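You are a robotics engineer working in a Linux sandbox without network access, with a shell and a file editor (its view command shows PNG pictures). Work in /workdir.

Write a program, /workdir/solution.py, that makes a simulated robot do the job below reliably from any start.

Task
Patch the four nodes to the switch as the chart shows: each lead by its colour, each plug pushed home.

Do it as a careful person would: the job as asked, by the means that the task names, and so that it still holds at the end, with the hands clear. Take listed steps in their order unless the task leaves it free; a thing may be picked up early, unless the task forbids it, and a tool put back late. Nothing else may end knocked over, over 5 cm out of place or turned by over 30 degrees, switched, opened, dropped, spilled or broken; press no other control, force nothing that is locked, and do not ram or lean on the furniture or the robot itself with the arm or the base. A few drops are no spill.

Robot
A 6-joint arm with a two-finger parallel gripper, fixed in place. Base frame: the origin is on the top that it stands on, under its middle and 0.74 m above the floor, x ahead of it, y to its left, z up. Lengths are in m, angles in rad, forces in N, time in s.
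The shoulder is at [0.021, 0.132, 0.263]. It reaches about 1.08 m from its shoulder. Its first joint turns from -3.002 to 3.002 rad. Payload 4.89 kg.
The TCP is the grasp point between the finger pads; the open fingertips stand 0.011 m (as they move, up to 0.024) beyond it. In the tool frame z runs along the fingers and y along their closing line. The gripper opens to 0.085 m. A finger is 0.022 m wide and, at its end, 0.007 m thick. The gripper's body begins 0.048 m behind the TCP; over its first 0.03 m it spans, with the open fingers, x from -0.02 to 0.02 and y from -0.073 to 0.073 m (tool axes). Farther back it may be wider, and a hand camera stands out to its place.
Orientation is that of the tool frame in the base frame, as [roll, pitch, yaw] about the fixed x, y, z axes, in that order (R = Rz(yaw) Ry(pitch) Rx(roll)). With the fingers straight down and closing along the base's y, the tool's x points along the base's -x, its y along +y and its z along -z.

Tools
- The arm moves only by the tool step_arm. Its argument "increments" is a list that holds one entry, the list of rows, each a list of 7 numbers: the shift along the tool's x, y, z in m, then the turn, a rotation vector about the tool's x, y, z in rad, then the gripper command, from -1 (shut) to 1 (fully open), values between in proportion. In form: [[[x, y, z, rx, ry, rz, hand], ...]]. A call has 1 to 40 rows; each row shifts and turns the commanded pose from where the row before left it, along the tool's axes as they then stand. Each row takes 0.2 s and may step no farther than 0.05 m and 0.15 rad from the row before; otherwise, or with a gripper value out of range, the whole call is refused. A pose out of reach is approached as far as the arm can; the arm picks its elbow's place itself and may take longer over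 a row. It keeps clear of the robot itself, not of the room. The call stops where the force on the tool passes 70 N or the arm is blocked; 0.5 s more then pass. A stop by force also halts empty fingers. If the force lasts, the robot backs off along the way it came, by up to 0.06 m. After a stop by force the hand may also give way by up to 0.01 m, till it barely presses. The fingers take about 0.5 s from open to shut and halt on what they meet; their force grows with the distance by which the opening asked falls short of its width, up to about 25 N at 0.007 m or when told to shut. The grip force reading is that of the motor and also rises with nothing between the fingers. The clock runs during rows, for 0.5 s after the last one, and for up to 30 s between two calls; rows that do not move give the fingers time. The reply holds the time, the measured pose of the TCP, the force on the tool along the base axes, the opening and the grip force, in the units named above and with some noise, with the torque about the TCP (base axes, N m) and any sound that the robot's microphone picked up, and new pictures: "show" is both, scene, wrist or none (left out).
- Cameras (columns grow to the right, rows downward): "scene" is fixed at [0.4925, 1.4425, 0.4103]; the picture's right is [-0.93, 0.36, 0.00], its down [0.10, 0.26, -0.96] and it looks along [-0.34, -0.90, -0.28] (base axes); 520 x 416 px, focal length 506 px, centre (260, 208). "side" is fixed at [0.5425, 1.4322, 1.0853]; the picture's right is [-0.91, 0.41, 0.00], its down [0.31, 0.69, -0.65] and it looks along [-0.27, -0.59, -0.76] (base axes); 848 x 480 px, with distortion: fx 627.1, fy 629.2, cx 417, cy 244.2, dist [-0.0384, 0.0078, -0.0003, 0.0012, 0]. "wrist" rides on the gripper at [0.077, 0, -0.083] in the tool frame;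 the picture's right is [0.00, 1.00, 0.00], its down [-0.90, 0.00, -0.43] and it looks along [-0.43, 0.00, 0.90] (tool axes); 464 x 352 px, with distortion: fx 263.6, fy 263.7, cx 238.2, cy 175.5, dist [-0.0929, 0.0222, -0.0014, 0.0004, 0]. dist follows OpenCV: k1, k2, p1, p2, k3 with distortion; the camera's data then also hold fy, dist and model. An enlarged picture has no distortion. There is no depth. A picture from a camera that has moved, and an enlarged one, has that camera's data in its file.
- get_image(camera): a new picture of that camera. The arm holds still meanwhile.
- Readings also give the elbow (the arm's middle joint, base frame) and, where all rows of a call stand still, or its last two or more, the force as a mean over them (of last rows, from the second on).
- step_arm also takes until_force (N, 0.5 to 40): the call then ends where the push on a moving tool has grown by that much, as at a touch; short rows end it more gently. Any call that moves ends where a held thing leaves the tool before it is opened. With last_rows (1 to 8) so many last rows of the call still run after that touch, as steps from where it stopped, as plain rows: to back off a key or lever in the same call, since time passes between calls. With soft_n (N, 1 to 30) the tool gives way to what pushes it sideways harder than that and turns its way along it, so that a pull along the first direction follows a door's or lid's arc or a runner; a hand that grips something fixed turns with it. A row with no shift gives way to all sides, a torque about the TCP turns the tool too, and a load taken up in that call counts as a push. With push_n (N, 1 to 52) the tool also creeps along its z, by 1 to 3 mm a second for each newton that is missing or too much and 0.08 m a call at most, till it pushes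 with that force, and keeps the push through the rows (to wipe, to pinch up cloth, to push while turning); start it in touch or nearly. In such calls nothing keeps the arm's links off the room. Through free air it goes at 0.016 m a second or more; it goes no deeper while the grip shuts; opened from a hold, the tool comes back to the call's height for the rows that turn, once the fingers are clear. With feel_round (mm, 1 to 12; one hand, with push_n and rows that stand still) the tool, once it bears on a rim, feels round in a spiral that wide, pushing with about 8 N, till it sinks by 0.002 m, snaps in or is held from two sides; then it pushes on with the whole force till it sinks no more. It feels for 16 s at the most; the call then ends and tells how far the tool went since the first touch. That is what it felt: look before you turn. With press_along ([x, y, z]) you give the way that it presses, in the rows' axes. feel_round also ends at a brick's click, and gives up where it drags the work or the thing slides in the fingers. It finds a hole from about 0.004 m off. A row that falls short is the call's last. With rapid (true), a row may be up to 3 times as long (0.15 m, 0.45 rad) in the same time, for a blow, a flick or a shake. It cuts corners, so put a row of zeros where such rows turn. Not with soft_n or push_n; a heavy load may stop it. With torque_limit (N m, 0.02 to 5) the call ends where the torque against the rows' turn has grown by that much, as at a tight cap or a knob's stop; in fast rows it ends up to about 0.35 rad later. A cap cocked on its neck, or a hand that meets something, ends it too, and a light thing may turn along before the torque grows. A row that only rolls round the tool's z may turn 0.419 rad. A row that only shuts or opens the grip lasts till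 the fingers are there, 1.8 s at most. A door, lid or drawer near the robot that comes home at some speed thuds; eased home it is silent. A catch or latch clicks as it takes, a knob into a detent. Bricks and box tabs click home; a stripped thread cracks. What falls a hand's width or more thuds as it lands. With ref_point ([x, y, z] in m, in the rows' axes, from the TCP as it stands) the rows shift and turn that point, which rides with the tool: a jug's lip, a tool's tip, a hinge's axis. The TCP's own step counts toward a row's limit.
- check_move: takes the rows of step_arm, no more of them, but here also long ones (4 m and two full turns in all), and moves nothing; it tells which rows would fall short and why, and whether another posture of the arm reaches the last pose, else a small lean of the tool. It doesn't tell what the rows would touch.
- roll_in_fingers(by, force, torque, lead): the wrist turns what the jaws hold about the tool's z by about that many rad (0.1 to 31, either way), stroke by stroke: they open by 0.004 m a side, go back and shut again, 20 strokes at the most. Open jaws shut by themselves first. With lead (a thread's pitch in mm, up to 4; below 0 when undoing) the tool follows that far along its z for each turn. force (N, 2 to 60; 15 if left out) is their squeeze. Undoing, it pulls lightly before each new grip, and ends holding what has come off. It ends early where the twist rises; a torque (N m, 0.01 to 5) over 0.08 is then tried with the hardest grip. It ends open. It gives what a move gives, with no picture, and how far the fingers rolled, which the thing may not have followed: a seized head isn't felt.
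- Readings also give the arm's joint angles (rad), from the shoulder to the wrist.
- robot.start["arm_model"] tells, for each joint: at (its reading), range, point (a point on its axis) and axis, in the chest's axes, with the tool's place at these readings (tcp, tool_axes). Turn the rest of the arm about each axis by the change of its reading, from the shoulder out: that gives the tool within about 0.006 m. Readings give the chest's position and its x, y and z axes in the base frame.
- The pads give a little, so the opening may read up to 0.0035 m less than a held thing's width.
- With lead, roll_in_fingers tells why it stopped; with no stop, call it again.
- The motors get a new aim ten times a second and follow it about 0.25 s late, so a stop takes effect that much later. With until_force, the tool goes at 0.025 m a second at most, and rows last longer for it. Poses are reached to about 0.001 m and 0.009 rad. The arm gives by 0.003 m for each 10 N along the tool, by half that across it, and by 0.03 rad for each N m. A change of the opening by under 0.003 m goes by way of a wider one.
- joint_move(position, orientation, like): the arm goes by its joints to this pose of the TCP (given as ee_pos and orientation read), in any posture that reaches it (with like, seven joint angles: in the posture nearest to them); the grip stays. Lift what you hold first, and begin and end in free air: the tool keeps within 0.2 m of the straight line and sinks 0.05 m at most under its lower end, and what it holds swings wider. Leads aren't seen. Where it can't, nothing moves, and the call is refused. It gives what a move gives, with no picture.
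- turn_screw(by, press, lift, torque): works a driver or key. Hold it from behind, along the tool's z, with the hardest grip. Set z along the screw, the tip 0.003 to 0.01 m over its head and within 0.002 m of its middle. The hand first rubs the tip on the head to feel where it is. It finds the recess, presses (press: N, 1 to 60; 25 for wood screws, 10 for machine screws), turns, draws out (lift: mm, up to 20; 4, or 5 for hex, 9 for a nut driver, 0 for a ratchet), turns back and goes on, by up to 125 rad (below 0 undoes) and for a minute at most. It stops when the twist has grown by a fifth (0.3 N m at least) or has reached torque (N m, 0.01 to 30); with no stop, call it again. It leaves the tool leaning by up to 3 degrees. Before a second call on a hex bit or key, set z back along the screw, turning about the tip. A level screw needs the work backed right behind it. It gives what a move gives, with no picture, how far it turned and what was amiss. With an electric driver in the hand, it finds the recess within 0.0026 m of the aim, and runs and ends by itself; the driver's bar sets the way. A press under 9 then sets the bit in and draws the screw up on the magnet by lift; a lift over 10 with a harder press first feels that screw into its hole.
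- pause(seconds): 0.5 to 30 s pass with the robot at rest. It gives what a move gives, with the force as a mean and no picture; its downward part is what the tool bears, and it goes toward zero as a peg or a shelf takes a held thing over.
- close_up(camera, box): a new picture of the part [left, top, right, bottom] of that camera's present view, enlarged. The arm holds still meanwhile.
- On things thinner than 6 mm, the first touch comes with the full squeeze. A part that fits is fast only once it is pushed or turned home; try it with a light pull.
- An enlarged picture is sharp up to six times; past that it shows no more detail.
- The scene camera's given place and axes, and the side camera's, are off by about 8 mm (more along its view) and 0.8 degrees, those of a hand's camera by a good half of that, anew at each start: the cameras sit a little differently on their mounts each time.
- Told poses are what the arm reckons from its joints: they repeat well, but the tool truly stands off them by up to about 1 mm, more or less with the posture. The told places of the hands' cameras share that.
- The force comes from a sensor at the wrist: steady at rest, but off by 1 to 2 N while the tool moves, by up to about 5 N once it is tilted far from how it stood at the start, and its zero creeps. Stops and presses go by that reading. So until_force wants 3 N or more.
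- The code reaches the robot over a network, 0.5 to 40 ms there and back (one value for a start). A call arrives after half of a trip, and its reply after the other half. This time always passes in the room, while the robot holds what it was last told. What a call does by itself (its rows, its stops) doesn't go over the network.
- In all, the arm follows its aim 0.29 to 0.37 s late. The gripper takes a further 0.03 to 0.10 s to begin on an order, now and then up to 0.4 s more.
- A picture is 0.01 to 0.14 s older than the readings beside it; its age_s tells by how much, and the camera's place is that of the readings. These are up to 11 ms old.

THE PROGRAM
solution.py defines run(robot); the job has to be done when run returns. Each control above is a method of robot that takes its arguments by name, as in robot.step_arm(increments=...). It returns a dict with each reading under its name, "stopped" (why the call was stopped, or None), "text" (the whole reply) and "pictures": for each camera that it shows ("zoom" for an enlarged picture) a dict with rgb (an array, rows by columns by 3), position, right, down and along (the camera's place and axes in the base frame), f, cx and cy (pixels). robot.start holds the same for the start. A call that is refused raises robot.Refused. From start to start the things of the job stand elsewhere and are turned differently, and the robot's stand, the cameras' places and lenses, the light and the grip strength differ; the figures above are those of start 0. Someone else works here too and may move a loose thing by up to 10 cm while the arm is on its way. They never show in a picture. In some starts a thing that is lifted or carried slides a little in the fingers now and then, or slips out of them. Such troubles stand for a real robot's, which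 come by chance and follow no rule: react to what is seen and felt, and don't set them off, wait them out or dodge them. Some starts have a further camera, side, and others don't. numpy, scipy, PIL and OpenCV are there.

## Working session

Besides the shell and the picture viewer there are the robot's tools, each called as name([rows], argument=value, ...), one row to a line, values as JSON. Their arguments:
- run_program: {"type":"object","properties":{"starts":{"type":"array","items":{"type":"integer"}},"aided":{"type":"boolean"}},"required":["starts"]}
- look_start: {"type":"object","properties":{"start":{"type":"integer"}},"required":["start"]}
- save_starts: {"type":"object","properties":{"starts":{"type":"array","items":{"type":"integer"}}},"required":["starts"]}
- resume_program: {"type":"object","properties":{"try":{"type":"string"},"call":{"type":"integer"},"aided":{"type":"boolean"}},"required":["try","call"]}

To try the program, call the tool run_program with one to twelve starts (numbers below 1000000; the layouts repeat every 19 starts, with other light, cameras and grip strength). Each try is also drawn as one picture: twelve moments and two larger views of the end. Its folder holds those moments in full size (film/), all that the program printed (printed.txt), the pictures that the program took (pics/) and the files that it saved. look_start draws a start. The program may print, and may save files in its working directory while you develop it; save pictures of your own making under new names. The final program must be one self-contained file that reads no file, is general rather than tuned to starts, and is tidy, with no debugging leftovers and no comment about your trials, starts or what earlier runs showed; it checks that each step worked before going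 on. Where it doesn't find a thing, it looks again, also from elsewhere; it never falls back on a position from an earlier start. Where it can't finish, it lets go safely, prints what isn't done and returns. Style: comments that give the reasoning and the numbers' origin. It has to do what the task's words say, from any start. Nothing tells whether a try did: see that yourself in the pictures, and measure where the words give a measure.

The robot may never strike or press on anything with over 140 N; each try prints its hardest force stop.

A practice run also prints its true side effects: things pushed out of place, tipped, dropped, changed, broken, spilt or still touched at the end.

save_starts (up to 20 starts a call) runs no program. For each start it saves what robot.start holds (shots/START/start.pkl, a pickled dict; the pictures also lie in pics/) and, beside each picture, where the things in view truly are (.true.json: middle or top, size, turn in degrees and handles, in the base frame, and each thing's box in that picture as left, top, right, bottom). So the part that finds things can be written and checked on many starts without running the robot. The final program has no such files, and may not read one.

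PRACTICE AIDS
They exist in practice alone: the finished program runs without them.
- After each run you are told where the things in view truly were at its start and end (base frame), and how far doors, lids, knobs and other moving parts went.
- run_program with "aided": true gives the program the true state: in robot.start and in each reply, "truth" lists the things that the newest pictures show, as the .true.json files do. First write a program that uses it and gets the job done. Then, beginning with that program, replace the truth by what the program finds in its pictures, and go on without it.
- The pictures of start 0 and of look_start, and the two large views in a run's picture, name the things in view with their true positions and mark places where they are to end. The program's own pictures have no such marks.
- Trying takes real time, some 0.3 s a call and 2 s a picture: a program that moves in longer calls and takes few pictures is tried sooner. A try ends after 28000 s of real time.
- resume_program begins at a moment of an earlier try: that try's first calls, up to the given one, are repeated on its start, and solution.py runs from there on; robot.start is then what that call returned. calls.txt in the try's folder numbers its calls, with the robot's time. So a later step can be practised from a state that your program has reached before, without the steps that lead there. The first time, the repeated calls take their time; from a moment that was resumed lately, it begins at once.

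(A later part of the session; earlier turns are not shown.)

```bash
cd /workdir; cat src/f_job.py
```

```text
# ---------------------------------------------------------------- the job

NOSE = PLUG_END - BOOT[0]  # how deep a plug goes in
U_WIDTH = 0.045  # a free lead springs into a U with its plugs this far apart
HIGH, LOW = 0.29, 0.07  # carrying heights: with the whole lead off the bench, and just over the plugged cables
CLEAR = 0.085  # drawn back this far from a plug, the fingertips are over every cable
SNAG = 8  # N; a lead weighs next to nothing, and the rig begins to slide at about 18 N
# Hand stations (x, y, z, yaw, tilt in the rig's frame). No two share a y, or the parallel cables
# would seem to meet in the air.
SURVEY = [(0.06, -0.09, 0.19, 0, -0.35), (0.18, -0.03, 0.19, 0, -0.05), (0.18, 0.09, 0.19, 0, -0.05), (0.06, 0.04, 0.19, 0, -0.35)]
WIDE_SURVEY = [(0.10, 0.17, 0.19, 0, -0.35), (0.26, 0.05, 0.21, 0, -0.3), (0.26, -0.12, 0.21, 0, -0.3), (0.10, -0.20, 0.19, 0, -0.35)]


class Job:
    def __init__(self, robot):
        self.robot, self.arm = robot, Arm(robot)
        self.mount, self.white = np.zeros(6), np.ones(3)  # the hand camera's misplacement and colour cast
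        self.rig = self.scene = None
        self.hold = None  # the tool's pose in the frame of the plug that it holds, if it holds one
        self.wanted = {}  # port: colour
        self.home = set()  # ports whose plug has latched and stood a pull
        self.failures = dict.fromkeys(COLOURS, 0)
        self.laid = {colour: [] for colour in COLOURS}  # the places that each lead was moved to
        self.askew = {}  # colour: the place of a plug that was felt not to lie flat
        self.tipped = dict.fromkeys(COLOURS, 0)  # how often that was felt

    # ------------------------------------------------------------ looking and getting about

    def picture(self, camera="wrist"):
        return self.robot.get_image(camera=camera)["pictures"][camera]

    def look(self):
        return View(self.picture(), self.mount)

    def enlarged(self, view, points, margin=12):
        """An enlarged picture of the part of the hand camera's present view that holds these points."""
        pixels = view.project(points).reshape(-1, 2)
        middle = (pixels.min(0) + pixels.max(0)) / 2
        half = view.size / 2 * np.clip(np.max((np.ptp(pixels, axis=0) + 2 * margin) / view.size), 1 / 6, 1)
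        middle = np.clip(middle, half, view.size - half)
        box = [int(round(v)) for v in (*(middle - half), *(middle + half))]
        return self.robot.close_up(camera="wrist", box=box)["pictures"]["zoom"]

    def at_height(self, pose, height):
        return pose.shifted(UP * (self.rig.p[2] + height - pose.p[2]))

    def travel(self, goal, height=0.11):
        """Up, across at `height` over the bench or more, and down; big turns are made higher up where the arm can."""
        arm = self.arm
        if np.linalg.norm(arm.aim.p - arm.pose.p) > 0.0015:  # a push or a stop has left the aim unknown
            arm.aim = arm.pose
        turning = np.linalg.norm(turn_between(arm.aim.R, goal.R)) > 1.3
        for level in (max(height, 0.15 * turning), height, 0.8 * height):
            ways = [self.at_height(pose, level) for pose in (arm.aim, goal) if pose.p[2] < self.rig.p[2] + level - 0.005]
            route = arm.route(ways + [goal])
            if route:
                if not arm.send(route) and (arm.reading["stopped"] or np.linalg.norm(arm.pose.p - goal.p) > 0.02):
                    raise Trouble("the arm was stopped on its way")
                return
        raise Trouble("a pose is out of reach")

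    def visit(self, stations, height=0.11):
        """Goes to each station that it can, with the hand wide open, and yields there."""
        self.arm.set_opening(0.085)
        for x, y, z, yaw, tilt in stations:
            try:
                self.travel(self.rig * Pose((x, y, z), hand_axes(yaw, tilt)), height)
            except Trouble:
                print("  skip", x, y, z)  #DBG
                continue
            yield

    # ------------------------------------------------------------ the rig and the chart

    def rig_candidates(self):
        """Where the rig may be: as the fixed cameras see it, and then as the hand's does on a sweep over the bench."""
        views = [View(self.picture(name)) for name in self.robot.start["pictures"] if name != "wrist"]
        guesses = [g for view in views for g in rig_guesses(view, (0, 0, 0), 1.15, 0.005)[:4]]
        agreed = [(sum(s for s, other in guesses if np.linalg.norm(other.p - pose.p) < 0.08
                       and other.R[:, 0] @ pose.R[:, 0] > 0.9) + 0.01 * score, pose) for score, pose in guesses]
        yield from (pose for _, pose in distinct(agreed)[:3])
        for bearing in (0, 0.6, -0.6, 1.2, -1.2):
            self.rig = flat_pose(turn(bearing * UP) @ (0.65, 0, 0), bearing + np.pi)
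            for _ in self.visit([(0.05, 0, 0.45, 0, 0)], height=0.35):
                yield from (pose for score, pose in rig_guesses(self.look(), self.rig.p, 0.55, 0.004)[:1] if score > 0.15)

    def find_rig(self):
        for self.rig in self.rig_candidates():
            seen = self.rig_from_above()
            if seen and self.calibrate(seen):
                return
        raise Trouble("the switch wasn't found")

    def rig_from_above(self):
        """The rig's pose to a few mm, if it stands near where it is thought to be."""
        for _ in self.visit([(0.06, 0, 0.33, 0, 0), (0.06, -0.12, 0.30, 0, 0)], height=0.33):
            guesses = rig_guesses(self.look(), self.rig.p, 0.35, 0.0025)
            if guesses and guesses[0][0] > 0.25:
                return guesses[0][1]
        return None

    def calibrate(self, rough):
        """The free ports, seen from several sides, tell where the rig is, and at first also how the hand camera sits.

        If they don't show near `rough` or don't agree, nothing is changed and the answer is False.
        """
        stations = [(0.12, 0, 0.19, 0, 0.8), (0.09, -0.05, 0.11, -0.6, 0.6), (0.09, 0.02, 0.11, 0.5, 0.6),
                    (0.09, 0, 0.09, 0, 0.9), (0.06, -0.06, 0.1, 0, TILT), (0.06, 0.06, 0.1, 0, TILT)]
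        before, self.rig = (self.rig, self.mount), rough
        pictures, misses, first = [], [np.inf], self.scene is None
        for _ in self.visit(stations, height=0):
            pictures.append(self.picture())
            views = [View(picture, self.mount) for picture in pictures]
            sightings = [(view, spot_ports(view, self.rig, 0.005 if np.isfinite(misses[0]) else 0.012)) for view in views]
            if first and len(sightings[0][1]) < 4:
                break
            if any(spots for _, spots in sightings):
                loose = (0.02, 0.02, 0.003, 0.1) if first else (0.005, 0.005, 0.0001, 0.03)
                self.rig, self.mount, misses = fit_rig(sightings, rough, self.mount, loose, first)
        agreed = np.median(misses) < 0.0006
        if not agreed:
            self.rig, self.mount = before
        return agreed

    def track_rig(self, sightings, slack):
        """The rig stands loose, so it is followed by its free ports. False if none of them shows."""
        if not any(spots for _, spots in sightings):
            return False
        rig = fit_rig(sightings, self.rig, self.mount, (0.002, 0.002, 0.0001, 0.012), False)[0]
        ends = [port_place("A"), port_place("D")]
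        moved = np.linalg.norm(rig(ends) - self.rig(ends), axis=1).max()
        (moved > 0.0015 or not slack) and print("  rig", '/'.join(''.join(s) for _, s in sightings), (self.rig.local(rig(ends)) - ends)[:, :2].ravel() * 1000, end="")  #DBG
        if moved > slack:
            self.rig = rig
        return True

    def read_chart(self):
        sheet = self.rig(corners((-0.19, -0.15, 0.02), (-0.19, 0.15, 0.26)))
        for _ in self.visit([(0.08, 0, 0.2, 0, 1.15), (0.12, -0.05, 0.22, 0, 1.3), (0.15, 0.05, 0.16, 0, 1.3), (0.2, 0, 0.25, 0, 1.2)]):
            view = self.look()
            chart = read_chart(View(self.enlarged(view, sheet), self.mount)) or read_chart(view)
            if chart:
                self.wanted = {port: colour for colour, ports in chart.items() for port in ports}
                return
        raise Trouble("the chart couldn't be read")

    # ------------------------------------------------------------ seeing the leads

    def bench_views(self, stations):
        shots = [(self.picture(), self.arm.pose) for _ in self.visit(stations)]
        if stations is SURVEY:
            if len(shots) < 2:
                raise Trouble("the bench can't be looked over")
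            self.white = white_of(np.vstack([picture["rgb"][:200, 100:360] for picture, _ in shots]))  # mostly bench
        return [LeadView(picture, self.mount, self.white, hand) for picture, hand in shots]

    def survey(self):
        self.robot.tag = "survey"  #DBG
        views = self.bench_views(SURVEY)
        # From this far off the ports are found to about 1 mm, so smaller changes are left to the close look.
        if self.undone() and not self.track_rig([(view, spot_ports(view, self.rig, 0.008)) for view in views], 0.002):
            self.robot.tag = "lost"  #DBG
            rig = self.rig_from_above()
            print("  rig lost", rig and self.rig.local(rig.p) * 1000)  #DBG
            moved = rig and (np.linalg.norm(rig.p - self.rig.p) > 0.007 or abs(wrap(yaw_of(rig) - yaw_of(self.rig))) > 0.05)
            if moved and self.calibrate(rig):
                self.robot.tag = "survey"  #DBG
                views = self.bench_views(SURVEY)
        self.scene = Scene(views, self.rig, self.home)
        if len(self.scene.ends) < len(PORTS):
            self.robot.tag = "wide"  #DBG
            self.scene = Scene(views + self.bench_views(WIDE_SURVEY), self.rig, self.home, 0.42, 0.32)
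        self.robot.scene(self.scene)  #DBG
        self.home &= set(self.scene.seated)

    # ------------------------------------------------------------ choosing what to do

    def ports_of(self, colour):
        """The lead's two ports, in the order of the rig's y."""
        return sorted((port for port in self.wanted if self.wanted[port] == colour), key=PORTS.get)

    def undone(self):
        return [colour for colour in COLOURS if not self.home.issuperset(self.ports_of(colour))]

    def urgency(self, colour):
        """A begun lead comes first, then the wide arches, so that the short loops lie on top of them.

        A lead that keeps failing waits, since moving the others may free it.
        """
        low, high = self.ports_of(colour)
        nearest = min((self.rig.local(plug.p)[0] for plug in self.scene.plugs[colour]), default=1)
        return self.failures[colour] // 4, colour not in self.scene.seated.values(), round(PORTS[low] - PORTS[high], 2), nearest

    def reachable(self, grasps, limit=np.inf, place=None):
        """The cheapest grasp that the arm gets to, and can take to `place`.

        The wrist has to get there by the short way round, or it would wind up the cable on the way back.
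        """
        refused = []
        for grasp in grasps:
            if grasp.cost > limit:
                break
            if any(np.linalg.norm(grasp.tool.R - other.R) < 0.05 and np.linalg.norm(grasp.tool.p - other.p) < 0.01 for other in refused):
                continue
            ends = [grasp.tool] + ([place * grasp.hold] if place else [])
            if self.arm.can(*[pose for end in ends for pose in (drawn_back(end, CLEAR), end)]):
                return grasp
            refused.append(grasp.tool)
        return None

    def grasp_to_insert(self, colour, plug):
        """A clean grasp; the more often the lead was moved for one in vain, the less is asked."""
        if not self.lies_flat(colour, plug):
            return None
        return self.reachable(Room(self.scene, plug).boot_grasps(plug), CLEAN + 4 * len(self.laid[colour]))

    def lies_flat(self, colour, plug):
        return colour not in self.askew or np.linalg.norm(plug.p - self.askew[colour]) > 0.01

    def anchor(self, colour):
        """(port, side on which the other port is) if one end of the lead is plugged in, else None."""
        return next(((port, side) for port, side in zip(self.ports_of(colour), (1, -1)) if self.scene.seated.get(port) == colour), None)

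    def resting(self, port, side, depth, apart):
        """How the free plug lies, as measured, with the other one in this port and the cable bowed between them."""
        yaw = -side * min((7 + 510 * depth) * apart / 0.11, 75) * DEG
        return self.rig * flat_pose((depth, PORTS[port] + side * apart, BOOT[2]), yaw)

    def advance(self, colour):
        """Does one thing that brings this lead nearer to being patched."""
        free = [port for port in self.ports_of(colour) if port not in self.home]
        for port in free:
            if self.scene.seated.get(port) == colour:
                return self.push_again(colour, port)
        if not self.scene.plugs[colour]:
            raise Trouble(f"no free {colour} plug shows")
        if self.failures[colour] % 4 == 2:  # a third try in the same way would fail in the same way
            self.failures[colour] += 1
            return self.lay_elsewhere(colour, pinch_cost=-10)
        if len(free) == 1:
            return self.second_plug(colour, free[0])
        blocker = self.blocker(colour)
        return self.lay_elsewhere(blocker) if blocker else self.first_plug(colour)

    def blocker(self, colour):
        """The outermost untouched lead with a plug where this lead's loop will lie, if there is one."""
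        low, high = (PORTS[port] for port in self.ports_of(colour))
        depth = 0.185 - 0.27 * (high - low)  # loops reach 0.16 m out over a span of 0.06, and 0.13 over 0.16
        places = [(self.rig.local(plug.p), other) for other, plugs in self.scene.plugs.items() for plug in plugs
                  if other != colour and other not in self.scene.seated.values() and len(self.laid[other]) < 3]
        inside = [(x, other) for (x, y, _), other in places if x < depth and low - 0.035 < y < high + 0.035]
        return max(inside)[1] if inside else None

    def first_plug(self, colour):
        """Lays the lead down beside its port, then draws one plug away sideways, so that the other stays in the open.

        Carried straight in, the stiff cable would push the other plug up against the rig.
        """
        cleared, options = Room(self.scene, without=colour), []
        for plug in self.scene.plugs[colour]:
            grasp, side = self.grasp_to_insert(colour, plug), self.scene.side(colour, plug)
            port = self.ports_of(colour)[side < 0]
            for depth, aside in itertools.product((0.07, 0.10, 0.13), (0.035, 0.06)) if grasp else ():
                launch = self.rig * Pose((depth, PORTS[port] + aside * side, LOW))
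                # Let down from on high, the other plug lands 0.02 to 0.08 m farther out and 0.075 to 0.1 m to its side.
                landings = [self.resting(port, side, depth + out, aside + beside) for out in (0.02, 0.05, 0.08) for beside in (0.075, 0.1)]
< truncated lines 269-307 >
... / 2, BOOT[2])) for x in (0.19, 0.215, 0.24) for y in np.linspace(-0.13, 0.13, 27)]
            costs = [100 * cleared.crowding(place(outline)) + 10 * np.linalg.norm(place.p - plug.p)
                     + 30 * self.against(plug, side, place) for place in places]
        tried = [sum(np.linalg.norm(place.p - p) < 0.015 for p in self.laid[colour]) for place in places]
        return sorted(zip(np.array(costs) + 4 * np.array(tried), places), key=lambda option: option[0])

    def lay_elsewhere(self, colour, pinch_cost=4):
        """Moves a lead out of the way, or a plug to where it can be taken well."""
        options = []
        for plug in self.scene.plugs[colour]:
            room, places = Room(self.scene, plug), self.places_for(colour, plug)
            by_boot = room.boot_grasps(plug, to_insert=False) if self.lies_flat(colour, plug) else []
            for grasps, extra in ((by_boot, 0), (room.cable_grasps(plug), pinch_cost)):
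                for cost, place in places[:8]:
                    grasp = self.reachable(grasps, place=place)
                    if grasp:
                        options.append((grasp.cost + extra + cost, plug, grasp, place))
                        break
        cost, plug, grasp, place = min(options, key=lambda option: option[0], default=(0, None, None, self.rig))
        self.laid[colour].append(place.p)
        if grasp is None:
            raise Trouble(f"the {colour} lead can't be taken anywhere")
        print("  lay", colour, self.rig.local(plug.p) * 1000, self.rig.local(place.p) * 1000, round(cost, 1), grasp.by_cable)  #DBG
        self.pick(colour, plug, grasp)
        if grasp.by_cable:  # the plug may lie under something, so it is drawn out before it is lifted
            self.carry(self.held().nudged([0.025, 0, 0.004, 0, 0, 0]))
        self.carry(*self.overhead(place, self.trailing_side(colour, plug)), self.at_height(place, 0.04))
        self.let_go()

    def roll_over(self, colour, plug):
        """Lets a plug that is held on its side down at 55 degrees; from 41 on it tips onto its flat.

        The hand's knuckles then need 25 mm under the fingertips. If one way round didn't help, the other is tried.
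        """
        room, anchor = Room(self.scene, plug), self.anchor(colour)
        first = (anchor[1] if anchor else 1) * (-1) ** self.tipped[colour]  # back against the loop's slope
        for way_round, (_, place) in itertools.product((first, -first), self.places_for(colour, plug)):
            rolled = self.at_height(place, 0.028).nudged([0, 0, 0, way_round * 55 * DEG, 0, 0])
            away = [self.at_height(rolled, 0.07) * self.hold, self.at_height(place, 0.11) * self.hold]
            clear = gaps(rolled * self.hold, 0.03, np.vstack([room.firm, room.things]))[0] > 0.01
            if clear and self.arm.can(self.at_height(self.held(), LOW) * self.hold, *away[::-1], rolled * self.hold):
                print("  roll", way_round, self.rig.local(place.p) * 1000)  #DBG
                self.carry(*self.overhead(place, self.trailing_side(colour, plug)), self.at_height(place, 0.11))
                self.carry(self.at_height(rolled, 0.07))
                self.carry(rolled)
                self.arm.open_to(0.03)
                self.hold = None
                self.arm.move(*away, step=0.02, either_way=False)
                return

    # ------------------------------------------------------------ handling a plug

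    def held(self):
        return self.arm.aim * self.hold.inverse()

    def trailing_side(self, colour, plug):
        return 0 if self.anchor(colour) else self.scene.side(colour, plug)

    def pick(self, colour, plug, grasp):
        """Checks from close by that the plug is still there, takes it, and checks the grip by its width."""
        arm, tool = self.arm, grasp.tool
        arm.set_opening(grasp.opening)
        self.travel(drawn_back(tool, CLEAR))
        if not arm.move(drawn_back(tool, 0.05), step=0.015, until_force=SNAG):
            raise Trouble(f"something is in the way over the {colour} plug")
        self.robot.tag = "above"  #DBG
        if not grasp.by_cable:
            view = LeadView(self.enlarged(self.look(), plug(corners((-0.03, -0.02, 0), (0.035, 0.02, 0)))), self.mount, self.white)
            lying = plug.p[2] < self.rig.p[2] + BOOT[2] + 0.001  # one picture gives no height, but the bench does
            others = [other for other in self.scene.plugs[colour] if other is not plug]
            seen, misfit = fit_plug([view], colour, plug, (0.003, 0.003, 0 if lying else 0.001, 0, 0.08, 0.1), others)
            print("  above", plug.local(seen.p) * 1000, round(wrap(yaw_of(seen) - yaw_of(plug)) / DEG), round(pitch_of(seen) / DEG), round(misfit, 3), lying, end="")  #DBG
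            if misfit > 0.45 or np.linalg.norm(seen.p - plug.p) > 0.007:
                raise Trouble(f"the {colour} plug isn't where it was")
            if misfit < 0.15:
                tool = seen * plug.inverse() * tool
                tool = tool.shifted(UP * max(0, self.rig.p[2] + 0.0008 - lowest(tool)))
        arm.move(drawn_back(tool, 0.04), step=0.01)
        play = (arm.aim.p - arm.pose.p) * [1, 1, 0]
        if not arm.move(tool.shifted(play), step=0.01, until_force=5) and arm.pose.p[2] > tool.p[2] + 0.002:
            raise Trouble(f"the fingers met something beside the {colour} plug")
        self.close_on(colour, plug, grasp, tool)

    def close_on(self, colour, plug, grasp, tool):
        """The hand reads about 0.0146 across a boot's width, 0.0125 across its height, 0.019 edge to edge and 0.003 on a cable.

        It shuts gently at first, because a boot that is squeezed edge to edge snaps over hard.
        """
        arm = self.arm
        if not grasp.by_cable:
            arm.open_to(0.015)
            print("  gentle", arm.opening, end="")  #DBG
        if grasp.by_cable or arm.opening < 0.017:
            arm.open_to(0)
        print("  cost", round(grasp.cost, 1), "grip", arm.opening, arm.force)  #DBG
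        self.hold = grasp.hold.shifted(grasp.hold.R @ tool.local(arm.pose.p) * [1, 0, 1])
        self.askew.pop(colour, None)
        if (0.0015 < arm.opening < 0.0055) if grasp.by_cable else (0.0135 <= arm.opening < 0.0162):
            return
        if grasp.by_cable or not 0.0115 < arm.opening < 0.0205:
            raise Trouble(f"the fingers didn't close on the {colour} lead as they should")
        # A lead mostly untwists by itself once it is moved by its cable or its other plug.
        self.tipped[colour] += 1
        if arm.opening < 0.0135 and self.tipped[colour] > 1:
            self.roll_over(colour, plug)
        else:
            self.askew[colour] = plug.p
        raise Trouble(f"the {colour} plug didn't lie flat")

    def overhead(self, place, side):
        """Plug poses straight up from here and over `place`: low for a lead that is plugged in (no `side`), else as high as may be.

        Even from on high the other plug's nose trails on the bench, and it falls over to the side that it trails on.
        So the last stretch must come from its `side`, or the lead would land crossed or twisted.
        """
        stops, ways = [self.held(), place], []
        if side and side * place.local(stops[0].p)[1] < 0.025:
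            stops.insert(1, place.nudged([0, side * 0.05, 0, 0, 0, 0]))
        for stop in stops:
            lifts = (self.at_height(stop, level) for level in np.arange(HIGH if side else LOW, 0.04, -0.025))
            ways += itertools.islice((lift for lift in lifts if self.arm.can(*[way * self.hold for way in ways + [lift]])), 1)
        print("  heights", [int(way.p[2] * 1000) for way in ways], end="")  #DBG
        return ways

    def carry(self, *ways):
        """Takes the held plug through these poses."""
        arrived = self.arm.move(*[pose * self.hold for pose in ways], step=0.02, either_way=False, until_force=SNAG)
        if self.arm.opening < 0.0015:
            raise Trouble("the lead slipped out of the fingers")
        if not arrived:
            raise Trouble("the lead was stopped on its way")

    def line_up(self, colour, port, touched):
        """Looks at the port and at the plug in the fingers, which may have slid.

        The picture is ten times less sure along its line of sight than across it, unless the nose
        has `touched` the rig and so told how far it stands out.
        """
        self.carry(seat(self.rig, port, NOSE + 0.02))
        self.robot.tag = "hover" + port  #DBG
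        view, plug = self.look(), self.arm.pose * self.hold.inverse()
        close = LeadView(self.enlarged(view, np.vstack([plug(CONE_SHAPE), self.rig(port_place(port) + 0.012 * UP)]), 16),
                         self.mount, self.white, slack=8)
        self.track_rig([(view, spot_ports(view, self.rig, 0.008)), (close, spot_ports(close, self.rig, 0.004, 0.0095))], 0)
        # The pads mirror the plug's colour, and the boot's top mirrors the hand.
        for low, high in (((-0.016, 0.0052, -0.006), (0.013, 0.012, 0.006)), ((-0.016, -0.012, -0.006), (0.013, -0.0052, 0.006)),
                          ((-0.0075, -0.012, 0.006), (0.009, 0.012, 0.006))):
            close.mask_out(plug(corners(low, high)))
        seen, misfit = fit_plug([close], colour, plug, (0.0003 if touched else 0.005, 0.001, 0.005, 0, 0.2, 0))
        shift, pitch = plug.local(seen.p), pitch_of(plug) - pitch_of(seen)
        sight = plug.local(close.camera.p) / np.linalg.norm(plug.local(close.camera.p))
        along = (shift @ sight) * sight * (not touched)
        print("  hover", port, shift * 1000, round(-pitch / DEG, 1), round(misfit, 3), "across %.1f" % (1000 * np.linalg.norm((shift - along)[::2])))  #DBG
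        if misfit > 0.08:
            return
        if np.linalg.norm((shift - along)[::2]) < 0.001 and abs(pitch) < 6 * DEG:
            self.hold = self.hold.shifted(-shift * [0, 1, 0])  # only the jaws' own lopsidedness
        else:
            self.hold = plug.nudged([*(shift - along / 2), 0, pitch, 0]).inverse() * self.arm.pose

    def insert(self, colour, port):
        self.carry(seat(self.rig, port, 0.055).shifted((LOW - PORT_HEIGHT) * UP))
        for attempt in range(3):
            self.line_up(colour, port, touched=attempt > 0)
            if gaps(seat(self.rig, port) * self.hold, 0.02, rig_balls(self.rig))[0] < 0:
                raise Trouble(f"the {colour} plug sits too badly in the fingers to be pushed home")
            mouth = seat(self.rig, port, NOSE + 0.004)
            self.carry(mouth)
            self.arm.settle_at(mouth * self.hold)
            if self.push_home(port):
                return
        raise Trouble(f"the {colour} plug doesn't go into port {port}")

    def push_home(self, port):
        """Pushes in small steps till the latch snaps, tries it with a pull and lets go. False if it isn't fast.

        As measured: the nose slides in under 5 N, the latch begins to bear 6 mm from home and snaps at 10 to 13 N.
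        """
        arm, out = self.arm, self.rig.R[:, 0]
        unloaded = arm.force

        def state():
            return (arm.force - unloaded) @ out, (arm.pose.p - (seat(self.rig, port) * self.hold).p) @ out

        push, felt, snapped = 0.0, False, False
        log = []  #DBG
        for _ in range(18):
            # The arm gives 0.4 mm per N, so a step of 1.5 mm adds under 4 N.
            arm.shift(-out * (0.003 if push < 3.5 else 0.0015), step=0.003, rest=2)
            (push, to_go), snapped = state(), "snap" in arm.reading["text"]
            log.append(f"{to_go * 1000:.0f}/{push:.0f}")  #DBG
            on_rim = push > 6.5 and to_go > NOSE - 0.003
            if snapped or push > 17 or to_go < -0.005 or (on_rim and felt):
                break
            if on_rim:
                self.hold, felt = self.hold.shifted([to_go - NOSE, 0, 0]), True
                arm.send([], rest=2, push_n=7, feel_round=4, press_along=(-out @ arm.aim.R).tolist())
                log.append("feel")  #DBG
        print("  push", *log, snapped, self.rig.R.T @ (arm.pose.p - (seat(self.rig, port) * self.hold).p) * 1000, end="")  #DBG
        deepest = to_go
        for _ in range(10):  # a loose plug slides out under 4 N
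            arm.shift(out * (0.001 + 0.0004 * max(push - 1, 0)), rest=2)
            push, to_go = state()
            if push < -4.5 or to_go > deepest + 0.004:
                break
        print(" pull", round(push, 1), round((to_go - deepest) * 1000, 1))  #DBG
        if push > -4.5 or to_go > deepest + (0.003 if snapped else 0.0012):
            return False
        arm.shift(-out * 0.0015)
        self.home.add(port)
        self.release(0.020)
        return True

    def push_again(self, colour, port):
        """Takes a plug that sits in its port but isn't known to be fast, and pushes it home."""
        plug, hold = seat(self.rig, port, 0.003), hold_on(0.003, TILT)
        self.pick(colour, plug, Grasp(0, plug * hold, 0.021, hold))
        if not self.push_home(port):
            self.insert(colour, port)

    def release(self, opening):
        self.arm.open_to(opening)
        self.hold = None
        self.arm.shift(-0.07 * self.arm.aim.R[:, 2], step=0.02)

    def let_go(self):
        """Sets down what the fingers hold, clear of the rig, and lifts the hand away, upright."""
        arm = self.arm
        if self.hold and arm.opening > 0.0015 and lowest(arm.pose) > self.rig.p[2] + 0.006:
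            arm.shift(self.rig.R[:, 0] * max(0, 0.07 - self.rig.local(arm.pose.p)[0]), until_force=4)
            arm.shift(UP * (self.rig.p[2] + 0.002 - lowest(arm.pose)), until_force=4)
        if self.hold or lowest(arm.pose) < self.rig.p[2] + LOW:
            self.release(arm.opening + (0.007 if self.hold else 0))
        if arm.aim.R[2, 2] > -np.cos(35 * DEG):
            upright = Pose(arm.aim.p + 0.05 * UP, hand_axes(yaw_of(arm.aim), 0))
            arm.send(arm.line(arm.aim, upright, 0.02), until_force=15)

    def patch(self):
        """Looks anew before each step, since a lead that is moved drags on the others."""
        for _ in range(45):
            self.survey()
            if not self.undone():
                return
            colour = min(self.undone(), key=self.urgency)
            try:
                self.advance(colour)
            except Trouble as trouble:
                print(f"{trouble}; looking again")
                self.failures[colour] += 1
                self.let_go()
                self.robot.trouble()  #DBG


def run(robot):
    robot = Tap(robot)  #DBG
    job = Job(robot)
    robot.job = job  #DBG
    try:
        job.find_rig()
        job.read_chart()
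        job.patch()
    except (Trouble, robot.Refused) as trouble:
        print(f"Stopped: {trouble}")
    finally:  #DBG
        robot.dump()  #DBG
    missing = [port for port in PORTS if port not in job.home]
    print("Not patched: " + ", ".join(missing) if missing else "All four leads are patched and latched.")
```

```bash
cd /workdir; sed -n 262,312p src/f_job.py; cat src/b_rig.py
```

```text
        for plug in self.scene.plugs[colour]:
            grasp, side = self.grasp_to_insert(colour, plug), self.scene.side(colour, plug)
            port = self.ports_of(colour)[side < 0]
            for depth, aside in itertools.product((0.07, 0.10, 0.13), (0.035, 0.06)) if grasp else ():
                launch = self.rig * Pose((depth, PORTS[port] + aside * side, LOW))
                # Let down from on high, the other plug lands 0.02 to 0.08 m farther out and 0.075 to 0.1 m to its side.
                landings = [self.resting(port, side, depth + out, aside + beside) for out in (0.02, 0.05, 0.08) for beside in (0.075, 0.1)]
                cost = grasp.cost + 100 * np.mean([cleared.crowding(plug_balls(landing)[:, :3]) for landing in landings])
                cost += 20 * self.against(plug, side, launch) + 20 * abs(depth - 0.09) - 20 * aside
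                cost += 60 * max(0, abs(self.rig.local(landings[-1].p)[1]) - RIG_HALF)  # the bench may end beside the rig
                options.append((cost, plug, grasp, port, side, launch))
        if not options:
            return self.lay_elsewhere(colour)
        _, plug, grasp, port, side, launch = min(options, key=lambda option: option[0])
        print("  first", colour, port, self.rig.local(launch.p) * 1000, ' '.join(f'{o[3]}:{o[0]:.0f}' for o in options))  #DBG
        self.pick(colour, plug, grasp)
        self.carry(*self.overhead(launch, side), launch)
        self.insert(colour, port)

    def second_plug(self, colour, port):
        plug = self.scene.plugs[colour][0]
        grasp = self.grasp_to_insert(colour, plug)
        if grasp is None:
            return self.lay_elsewhere(colour)
        self.pick(colour, plug, grasp)
        self.carry(self.at_height(self.held(), LOW))
        self.insert(colour, port)

    @staticmethod
    def against(plug, side, place):
        """How far the way to `place` leads towards the lead's other plug, which should rather trail behind."""
        return max(0, -side * place.local(plug.p)[1])

    def places_for(self, colour, plug):
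        """[(cost, pose)] of places to lay this plug, best first."""
        cleared = Room(self.scene, without=colour)
        if self.anchor(colour):
            # Within the cable's reach, where it can be taken well. The loop slopes down from the port, 36 mm up,
            # and tips the plug with it; 80 mm to the side, that is 24 degrees and the plug stays flat.
            places = [self.resting(*self.anchor(colour), depth, apart) for depth in (0.06, 0.09, 0.12, 0.15) for apart in (0.08, 0.11, 0.14)]
            costs = [100 * cleared.crowding(plug_balls(place)[:, :3]) + 5 * (np.linalg.norm(place.p - plug.p) < 0.025)
                     + (0 if self.reachable(cleared.boot_grasps(place), CLEAN) else 15) for place in places]
        else:  # beyond the loops of the plugged leads, with room for its U
            side = self.scene.side(colour, plug)
            outline = np.array([(x, y * side, 0) for x in (-0.02, -0.01, 0, 0.01, 0.02, 0.06, 0.1, 0.14) for y in (0, U_WIDTH)])
            places = [self.rig * Pose((x, y - side * U_WIDTH / 2, BOOT[2])) for x in (0.19, 0.215, 0.24) for y in np.linspace(-0.13, 0.13, 27)]
            costs = [100 * cleared.crowding(place(outline)) + 10 * np.linalg.norm(place.p - plug.p)
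                     + 30 * self.against(plug, side, place) for place in places]
        tried = [sum(np.linalg.norm(place.p - p) < 0.015 for p in self.laid[colour]) for place in places]
        return sorted(zip(np.array(costs) + 4 * np.array(tried), places), key=lambda option: option[0])



# ---------------------------------------------------------------- colours

# Once the grey bench is taken as white: each plastic's lowest and highest hue (degrees), and the
# least saturation that it has in the shade and in glare.
COLOURS = {"red": (-20, 16, 0.5, 0.3), "yellow": (36, 72, 0.6, 0.2),
           "green": (78, 170, 0.38, 0.28), "blue": (185, 245, 0.42, 0.3)}


def balanced(rgb, white):
    """Hue, saturation and value with the colour cast taken out."""
    raw = cv2.GaussianBlur(rgb.astype(np.float32), (0, 0), 0.55)
    rgb = (raw + 6) * (white.mean() / white).astype(np.float32)  # the 6 quietens the grain in the dark
    # A channel that is cut off at 255 would truly be at least as bright as the others.
    rgb = np.where(raw > 250, rgb.max(-1, keepdims=True), rgb)
    return cv2.split(cv2.cvtColor(rgb / 255, cv2.COLOR_RGB2HSV))


def hue_match(name, hue, value, slack=0):
    low, high = COLOURS[name][:2]
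    if name == "yellow":  # it turns orange in the shade, and wood turns yellow in glare
        low = low + np.interp(value, (0.2, 0.5, 0.9, 1.0), (-4, 0, 1, 5)).astype(np.float32)
    hue = (hue + 60) % 360 - 60
    return np.clip((np.minimum(hue - low, high - hue) + slack) / 4 + 0.5, 0, 1)


def colour_maps(rgb, white):
    """For each colour, the saturation of the pixels that have its hue."""
    hue, saturation, value = balanced(rgb, white)
    return {name: saturation * hue_match(name, hue, value) for name in COLOURS}


def white_of(pixels):
    """The colour cast, from pixels that mostly show the bench."""
    pixels = pixels.reshape(-1, 3).astype(float)
    pixels = pixels[pixels.sum(1) > max(60, np.percentile(pixels.sum(1), 30))]
    if len(pixels) < 20:
        return np.ones(3)
    return np.median((pixels + 6) / (pixels + 6).mean(1, keepdims=True), 0)


# ---------------------------------------------------------------- the rig
# The rig's frame: origin on the bench under the middle of the port row, x out of the face,
# y from node A towards node D. Sizes are measured from calibrated hand-camera pictures.

PORTS = dict(zip("AB1234CD", (-0.149, -0.103, -0.045, -0.015, 0.015, 0.045, 0.103, 0.149)))
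PORT_HEIGHT = 0.042
RIG_HEIGHT, RIG_DEPTH, RIG_HALF = 0.079, 0.096, 0.170


def port_place(name):
    return np.array([0.0, PORTS[name], PORT_HEIGHT])


def tops_template(cell):
    """The rig from above, columns along its x and rows along its y; 1 is white and 0 black."""
    x, y = np.meshgrid(np.arange(-RIG_DEPTH, 0.0, 0.001), np.abs(np.arange(-RIG_HALF, RIG_HALF, 0.001) + 0.0005))
    shade = np.where(y < 0.067, 0.0, 0.3)
    for middle in (PORTS["C"], PORTS["D"]):
        shade[abs(y - middle) < 0.019] = 1.0
        shade[(abs(y - middle) < 0.012) & (x > -0.088) & (x < -0.038)] = 0.75  # vents
        shade[(abs(y - middle) < 0.007) & (abs(x + 0.017) < 0.008)] = 0.65  # letter
    for middle in (PORTS["3"], PORTS["4"]):
        shade[(abs(y - middle) < 0.005) & (abs(x + 0.011) < 0.007)] = 0.45  # number
    size = round(RIG_DEPTH / cell), round(2 * RIG_HALF / cell)
    return cv2.resize(shade.astype(np.float32), size, interpolation=cv2.INTER_AREA)


def rig_guesses(view, middle, span, cell):
    """[(score, pose)] of places within `span` of `middle` whose tops look like the rig's.

    The tops look much the same from behind, so the front is the side with four colours on a plain bench.
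    """
    steps = np.arange(-span, span, cell)
    points = plane_grid(Pose(middle), steps, steps)
    floor = view.sample(view.rgb, points)
    if not floor.any():
        return []
    maps = colour_maps(view.rgb, white_of(floor[floor.min(-1) >= np.percentile(floor.min(-1)[floor.any(-1)], 70)]))
    disc = cv2.getStructuringElement(cv2.MORPH_ELLIPSE, (15, 15))
    thin = np.dstack([cv2.morphologyEx(m, cv2.MORPH_TOPHAT, disc) > 0.25 for m in maps.values()])
    thin = view.sample(thin.astype(np.float32), points)
    tops = np.log(view.sample(view.grey, points + RIG_HEIGHT * UP) + 30)
    shade = np.log(floor.astype(np.float32).max(-1) + 30)
    busy = (cv2.morphologyEx(shade, cv2.MORPH_GRADIENT, np.ones((3, 3))) > 0.5) | (shade < np.log(30 + 60))
    template = tops_template(cell)

    def fine(image):
        """Only the steps along the row: the gaps between the boxes fix the heading."""
        return cv2.Sobel(cv2.GaussianBlur(image, (0, 0), 0.7), cv2.CV_32F, 0, 1)

    n, found = len(steps), []
    for yaw in np.arange(0, 360, 3) * DEG:
        warp = cv2.getRotationMatrix2D((span / cell, span / cell), yaw / DEG, 1.0)
        turned = cv2.warpAffine(tops, warp, (n, n), borderMode=cv2.BORDER_REPLICATE)
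        score = 1.0
        for image, pattern in ((turned, template), (fine(turned), fine(template))):
            score = score * np.clip(cv2.matchTemplate(image, pattern, cv2.TM_CCOEFF_NORMED), 0, 1)
        # A lead covers about 2 % of the 0.30 x 0.34 m in front of the rig; a third of that counts in full.
        leads, clutter = [
            cv2.blur(cv2.warpAffine(layer, warp, (n, n)), (round(length / cell), len(template)), anchor=(0, 0))
            [:len(score), template.shape[1] - 1:] for layer, length in ((thin, 0.30), (busy.astype(np.float32), 0.2))]
        score *= (0.1 + 0.9 * np.minimum(leads / 0.007, 1).mean(-1)) * (1 - 0.9 * clutter)
        row, column = np.unravel_index(score.argmax(), score.shape)
        place = [steps[column] + RIG_DEPTH - cell / 2, steps[row] + RIG_HALF - cell / 2, 0]
        found.append((float(score.max()), flat_pose(flat_pose(middle, yaw)(place), yaw)))
    return distinct(found)


def distinct(guesses):
    """The best of each cluster of (score, pose), best first."""
    kept = []
    for score, pose in sorted(guesses, key=lambda g: -g[0]):
        if score > 0.05 and all(np.linalg.norm(pose.p - other.p) > 0.06
                                or np.linalg.norm(turn_between(pose.R, other.R)) > 0.6 for _, other in kept):
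            kept.append((score, pose))
    return kept


def port_template(name, half_width, cell):
    """A port from the front: a 12.8 x 9.2 mm hole in a light 18.4 x 14.8 mm frame, on white or black."""
    y, z = np.meshgrid(np.arange(-half_width, half_width + cell / 2, cell), np.arange(-0.009, 0.00901, cell))

    def box(width, height):
        return np.clip((width / 2 - abs(y)) / cell + 0.5, 0, 1) * np.clip((height / 2 - abs(z)) / cell + 0.5, 0, 1)

    frame, hole = box(0.0184, 0.0148), box(0.0128, 0.0092)
    shade = 1 - 0.2 * frame - 0.55 * hole if name.isalpha() else frame - hole
    return cv2.GaussianBlur(shade.astype(np.float32), (0, 0), 0.0004 / cell)


def spot_ports(view, rig, search, half_width=0.0115, cell=0.00025):
    """{port: pixel} for the ports that show clearly within `search` m of their places."""
    spots, grey = {}, view.grey
    reach = round(search / cell)
    for name in PORTS:
        middle = rig(port_place(name))
        sight = view.camera.p - middle
        if sight @ rig.R[:, 0] < 0.45 * np.linalg.norm(sight) or not view.holds(view.project(middle), 16):
            continue
        template = port_template(name, half_width, cell)
        rows, columns = [(np.arange(k + 2 * reach) - (k + 2 * reach - 1) / 2) * cell for k in template.shape]
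        face = Pose(middle, rig.R[:, [1, 2, 0]])
        match = cv2.matchTemplate(view.sample(grey, plane_grid(face, columns, rows)), template, cv2.TM_CCOEFF_NORMED)
        i, j = np.unravel_index(match.argmax(), match.shape)
        if match[i, j] > 0.88 and 0 < min(i, j) and max(i, j) < 2 * reach:
            def peak(a, b, c):
                return 0.5 * (a - c) / (a + c - 2 * b)
            offset = np.array([j + peak(*match[i, j - 1:j + 2]), i + peak(*match[i - 1:i + 2, j]), reach]) - reach
            spots[name] = view.project(face(offset * cell))
    return spots


def fit_rig(sightings, rig, mount, loose, fit_mount):
    """Rig pose, camera mount and the misses (m) that best explain [(view, {port: pixel})].

    `loose` is how far the rig may be from `rig`: (x, y, z, yaw). The mount is known to 5 mm and 0.5 degrees.
    """
    def unpack(v):
        moved = rig.nudged([v[0], v[1], v[2], 0, 0, v[3]])
        return moved, (v[4:] if fit_mount else mount)

    def misses(v):
        moved, mounted = unpack(v)
        out = []
        for view, spots in sightings:
            if spots:
                camera = view.told.nudged(mounted)
                places = moved([port_place(name) for name in spots])
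                metres = camera.local(places)[:, 2:] / view.focal
                out.append((view.project(places, camera) - list(spots.values())) * metres)
        return np.vstack(out)

    sigmas = np.r_[loose, [0.005] * 3 + [0.009] * 3] if fit_mount else np.array(loose)
    begin = np.r_[np.zeros(4), mount] if fit_mount else np.zeros(4)
    best = least_squares(lambda v: np.r_[misses(v).ravel() / 0.0002, v / sigmas], begin,
                         x_scale=sigmas, loss="soft_l1").x
    return *unpack(best), np.linalg.norm(misses(best), axis=1)
```

```bash
cd /workdir; cat src/a_base.py; cat dl.py sv.py devlog.py
```

```text
"""Patch four nodes to a switch as the chart shows."""
import functools
import itertools

import cv2
import numpy as np
from scipy.ndimage import gaussian_filter1d, map_coordinates
from scipy.optimize import least_squares
from scipy.spatial.transform import Rotation

UP = np.array([0.0, 0.0, 1.0])
DEG = np.pi / 180


class Trouble(Exception):
    """A step that didn't work out; the text says which."""


def turn(vector):
    return Rotation.from_rotvec(vector).as_matrix()


def turn_between(a, b):
    """Rotation vector, in the axes of a, that takes the axes a to the axes b."""
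    return Rotation.from_matrix(a.T @ b).as_rotvec()


def wrap(angle):
    return (angle + np.pi) % (2 * np.pi) - np.pi


def heading(vector):
    return np.arctan2(vector[1], vector[0])


class Pose:
    """A place and three axes (the columns of R)."""

    def __init__(self, p=(0, 0, 0), R=np.eye(3)):
        self.p, self.R = np.array(p, float), np.array(R, float)

    def __call__(self, points):
        return np.asarray(points) @ self.R.T + self.p

    def __mul__(self, other):
        return Pose(self(other.p), self.R @ other.R)

    def local(self, points):
        return (np.asarray(points) - self.p) @ self.R

    def inverse(self):
        return Pose(-self.p @ self.R, self.R.T)

    def shifted(self, by):
        return Pose(self.p + by, self.R)

    def nudged(self, six):
        """Shifted and turned along and about its own axes."""
        return self * Pose(six[:3], turn(six[3:]))


def flat_pose(p, yaw):
    return Pose(p, turn(yaw * UP))


def hand_axes(yaw, tilt):
    """Fingers down with the camera on the side `yaw`, then the wrist leaned that way by `tilt`."""
    return turn(yaw * UP) @ turn([0, tilt, 0]) @ np.diag([1.0, -1.0, -1.0])


# ---------------------------------------------------------------- the arm

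class Arm:
    """Turns goal poses into rows of step_arm, and knows which poses the joints allow."""

    def __init__(self, robot):
        self.robot = robot
        self.model = {k: np.array(v, float) for k, v in robot.start["arm_model"].items()}
        self.chest = Pose(robot.start["chest position"], np.array(robot.start["chest axes"]).T)
        self.reading = robot.start
        self.aim = self.pose  # rows add to the commanded pose, not to the measured one
        self.grip = 1.0

    @property
    def pose(self):
        return Pose(self.reading["ee_pos"], Rotation.from_euler("xyz", self.reading["orientation"]).as_matrix())

    @property
    def joints(self):
        return np.array(self.reading["joint angles"])

    @property
    def force(self):
        return np.array(self.reading.get("mean force", self.reading["wrist_force"]))

    @property
    def opening(self):
        return self.reading["gripper_width"]

    def forward(self, joints):
        """The tool's pose and its Jacobian at these joint angles."""
        m, link, lines = self.model, self.chest, []
        for angle, point, axis in zip(joints - m["at"], m["point"], m["axis"]):
            lines.append((link(point), link.R @ axis))
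            R = cv2.Rodrigues(axis * angle)[0]
            link = link * Pose(point - R @ point, R)
        tool = link * Pose(m["tcp"], m["tool_axes"].T)
        points, axes = np.array(lines).transpose(1, 0, 2)
        return tool, np.hstack([np.cross(axes, tool.p - points), axes]).T

    def solve(self, goal, joints, spare):
        """Joint angles near `joints` for this pose, `spare` rad clear of their ends; else None."""
        for _ in range(25):
            tool, J = self.forward(joints)
            miss = np.r_[goal.p - tool.p, cv2.Rodrigues(goal.R @ tool.R.T)[0].ravel()]
            if np.abs(miss).max() < 5e-4:
                low, high = self.model["range"].T
                # An elbow bent by under 0.2 rad is too near the stretched arm to move finely.
                inside = (low == high) | ((joints > low + spare) & (joints < high - spare))
                return joints if inside.all() and joints[3] > 0.2 + spare else None
            step = J.T @ np.linalg.solve(J @ J.T + 1e-5 * np.eye(6), miss)
            joints = joints + step * min(1.0, 0.4 / np.abs(step).max())
        return None

    @staticmethod
    def line(start, goal, step, laps=0):
        """Poses on a straight line; `laps` adds whole turns about the vertical."""
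        spin = wrap(heading(goal.R[:, 1]) - heading(start.R[:, 1]))
        rest = turn_between(start.R, turn(-spin * UP) @ goal.R)
        spin += 2 * np.pi * laps
        angle = abs(spin) + np.linalg.norm(rest)
        n = int(max(1, np.ceil(np.linalg.norm(goal.p - start.p) / step), np.ceil(angle / min(0.14, 5 * step))))
        return [Pose(start.p + (goal.p - start.p) * t, turn(spin * t * UP) @ start.R @ turn(rest * t))
                for t in np.arange(1, n + 1) / n]

    def route(self, goals, step=0.045, either_way=True, spare=0.02):
        """The poses of a path through the goals that the joints allow, or None.

        The last joint has less than one turn, so the hand may have to turn the long way round.
        """
        at, joints, poses = self.aim, self.joints, []
        for goal in goals:
            for laps in (0, 1, -1) if either_way else (0,):
                reached = joints
                for pose in self.line(at, goal, 0.12, laps):
                    reached = self.solve(pose, reached, spare)
                    if reached is None:
                        break
                if reached is not None:
                    poses += self.line(at, goal, step, laps)
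                    at, joints = goal, reached
                    break
            else:
                return None
        return poses

    def can(self, *goals):
        """Whether it gets through these poses by the short way round, with room in the joints for later corrections."""
        return self.route(goals, either_way=False, spare=0.1) is not None

    def send(self, poses, rest=1, **options):
        """Runs through the poses, then stands for `rest` rows. False if a call ended early."""
        poses = list(poses)
        poses += [poses[-1] if poses else self.aim] * rest
        for first in range(0, len(poses), 40):
            rows = []
            for pose in poses[first:first + 40]:
                rows.append([*self.aim.local(pose.p), *turn_between(self.aim.R, pose.R), self.grip])
                self.aim = pose
            self.reading = self.robot.step_arm(increments=[np.array(rows).tolist()], **options)
            cut_short = self.reading["stopped"] or "out of reach" in self.reading["text"]
            if cut_short or "push_n" in options:
                self.aim = self.pose
            if cut_short:
                return False
        return True

    def move(self, *goals, step=0.045, either_way=True, **options):
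        route = self.route(goals, step, either_way)
        if route is None:
            raise Trouble("a pose is out of reach")
        return self.send(route, **options)

    def shift(self, by, step=0.01, **options):
        return self.send(self.line(self.aim, self.aim.shifted(by), step), **options)

    def settle_at(self, goal, within=0.0003, tries=4):
        """Trims the aim till the measured pose is at the goal; the joints have about 1 mm of play."""
        for _ in range(tries):
            miss, twist = goal.p - self.pose.p, turn_between(self.pose.R, goal.R)
            if np.linalg.norm(miss) < within and np.linalg.norm(twist) < 0.012:
                return
            twist = twist * (np.linalg.norm(twist) > 0.008)
            self.send(self.line(self.aim, Pose(self.aim.p + miss, self.aim.R @ turn(twist)), 0.01))

    def set_opening(self, width):
        """The command runs from -1 to 1 over the gripper's 0.085 m; it takes effect with the next rows."""
        self.grip = float(np.clip(2 * width / 0.085 - 1, -1, 1))

    def open_to(self, width):
        self.set_opening(width)
        self.send([], rest=3)


# ---------------------------------------------------------------- pictures

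class View:
    """A picture with its camera. `mount` corrects the told place of the hand camera."""

    def __init__(self, picture, mount=np.zeros(6)):
        self.rgb = picture["rgb"]
        self.size = np.array(self.rgb.shape[1::-1])
        axes = np.column_stack([picture["right"], picture["down"], picture["along"]])
        self.told = Pose(picture["position"], Rotation.from_matrix(axes).as_matrix())
        self.camera = self.told.nudged(mount)
        self.focal = np.array([picture["f"], picture.get("fy", picture["f"])])
        self.centre = np.array([picture["cx"], picture["cy"]]) - 0.5  # OpenCV counts from a pixel's middle
        self.dist = picture.get("dist")

    def project(self, points, camera=None):
        """Pixels of points in the base frame; points that can't be seen land far outside."""
        c = (camera or self.camera).local(points)
        depth = np.maximum(c[..., 2], 1e-6)
        x, y = np.clip(c[..., 0] / depth, -2, 2), np.clip(c[..., 1] / depth, -2, 2)
        if self.dist is not None:
            k1, k2, p1, p2, k3 = self.dist
            r = x * x + y * y
            gain = 1 + r * (k1 + r * (k2 + r * k3))
            x, y = (x * gain + 2 * p1 * x * y + p2 * (r + 2 * x * x),
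                    y * gain + p1 * (r + 2 * y * y) + 2 * p2 * x * y)
        return np.stack([x, y], -1) * self.focal + self.centre

    def holds(self, pixels, border=0):
        return np.all((pixels >= border) & (pixels <= self.size - 1 - border), axis=-1)

    def sample(self, image, points):
        """The image's values at a 2-D grid of points, 0 outside the picture."""
        pixels = self.project(points).astype(np.float32)
        return cv2.remap(image, pixels[..., 0], pixels[..., 1], cv2.INTER_LINEAR)

    @property
    def grey(self):
        return self.rgb.astype(np.float32).mean(-1)


def plane_grid(pose, xs, ys):
    """Points of the pose's x-y plane; rows follow ys and columns xs."""
    x, y = np.meshgrid(xs, ys)
    return pose(np.stack([x, y, np.zeros_like(x)], -1))
from lib import *
def load(run):
    L=pickle.load(open(glob.glob(f'/workdir/runs/{run}*/log.pkl')[0],'rb'))
    for e in L:
        e['pic']['rgb']=cv2.imdecode(e['pic']['rgb'],1)
        e['view']=View(e['pic'],e['mount'] if e['cam'] in('wrist','zoom') else np.zeros(6))
        e['rig']=e['rig'] and Pose(*e['rig']); e['tool']=Pose(*e['tool'])
    return L
def bgr(e): return np.ascontiguousarray(e['pic']['rgb'][:,:,::-1])
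"""sv.py run k[:i] ... : survey pictures"""
from t4 import *
import sys
L=load(sys.argv[1]); ims=[];lab=[]
for a in sys.argv[2:]:
    if a[0]=='#': E=[e for e in L if e['n']>=int(a[1:])][:1]
    else:
        k,_,i=a.partition(':'); E=[e for e in L if e['k']==int(k) and e['tag'] in('survey','wide')]
        E=[E[int(c)] for c in (i or '1')]
    ims+=[bgr(e) for e in E]; lab+=[a+' '+e['tag'] for e in E]
mont(ims,'v/m.png',min(len(ims),3),620 if len(ims)<4 else 520,lab)


# ---- development only: keeps every picture with the true state
import pickle, time
np.set_printoptions(precision=1, suppress=True, linewidth=200)
LOG = []
import builtins
_F = open('details.txt', 'w')
def print(*a, **k):
    builtins.print(*a, **k, file=_F, flush=True)
    if not str(a[0]).startswith((' ', 'S')) or str(a[0]).startswith('Stop'): builtins.print(*a, **k)

class Tap:
    def __init__(self, robot):
        self._r = robot; self.start = robot.start; self.Refused = robot.Refused; self.tag = ''; self.job = None; self.truth = {}; self.n = 0; self.k = 0; self.troubles = 0
        self.seen = {}
    def __getattr__(self, name):
        f = getattr(self._r, name)
        def call(**k):
            r = f(**k); self.n += 1
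            if r.get('stopped'): print('   [%d stop: %s]' % (self.n, r['stopped'][:70]))
            elif 'out of reach' in r.get('text', ''): print('   [%d %s]' % (self.n, r['text'][:260].replace('\n', ' ')))
            for cam, p in r.get('pictures', {}).items():
                q = dict(p); q['rgb'] = cv2.imencode('.png', p['rgb'])[1]
                j = self.job
                LOG.append(dict(tag=self.tag, cam=cam, n=self.n, k=self.k, pic=q, truth=r.get('truth'), rig=j.rig and (j.rig.p, j.rig.R), mount=j.mount.copy(),
                                tool=(j.arm.pose.p, j.arm.pose.R), opening=j.arm.opening, home=set(j.home), hold=j.hold and (j.hold.p, j.hold.R), white=j.white))
            return r
        return call
    def scene(self, sc):
        t = ' '.join('%s(%.0f,%.0f,%.0f,%.0f°)' % (c[0], *sc.rig.local(p.p) * 1000, wrap(yaw_of(p) - yaw_of(sc.rig)) / DEG) for c, P in sc.plugs.items() for p in P)
        print('S%d #%d' % (self.k, self.n), ''.join(sc.seated), t); self.k += 1
    def trouble(self):
        self.troubles += 1
        if self.troubles >= 7: raise Trouble('too many troubles (dev)')
    def dump(self):
        pickle.dump(LOG, open('log.pkl', 'wb'))
```

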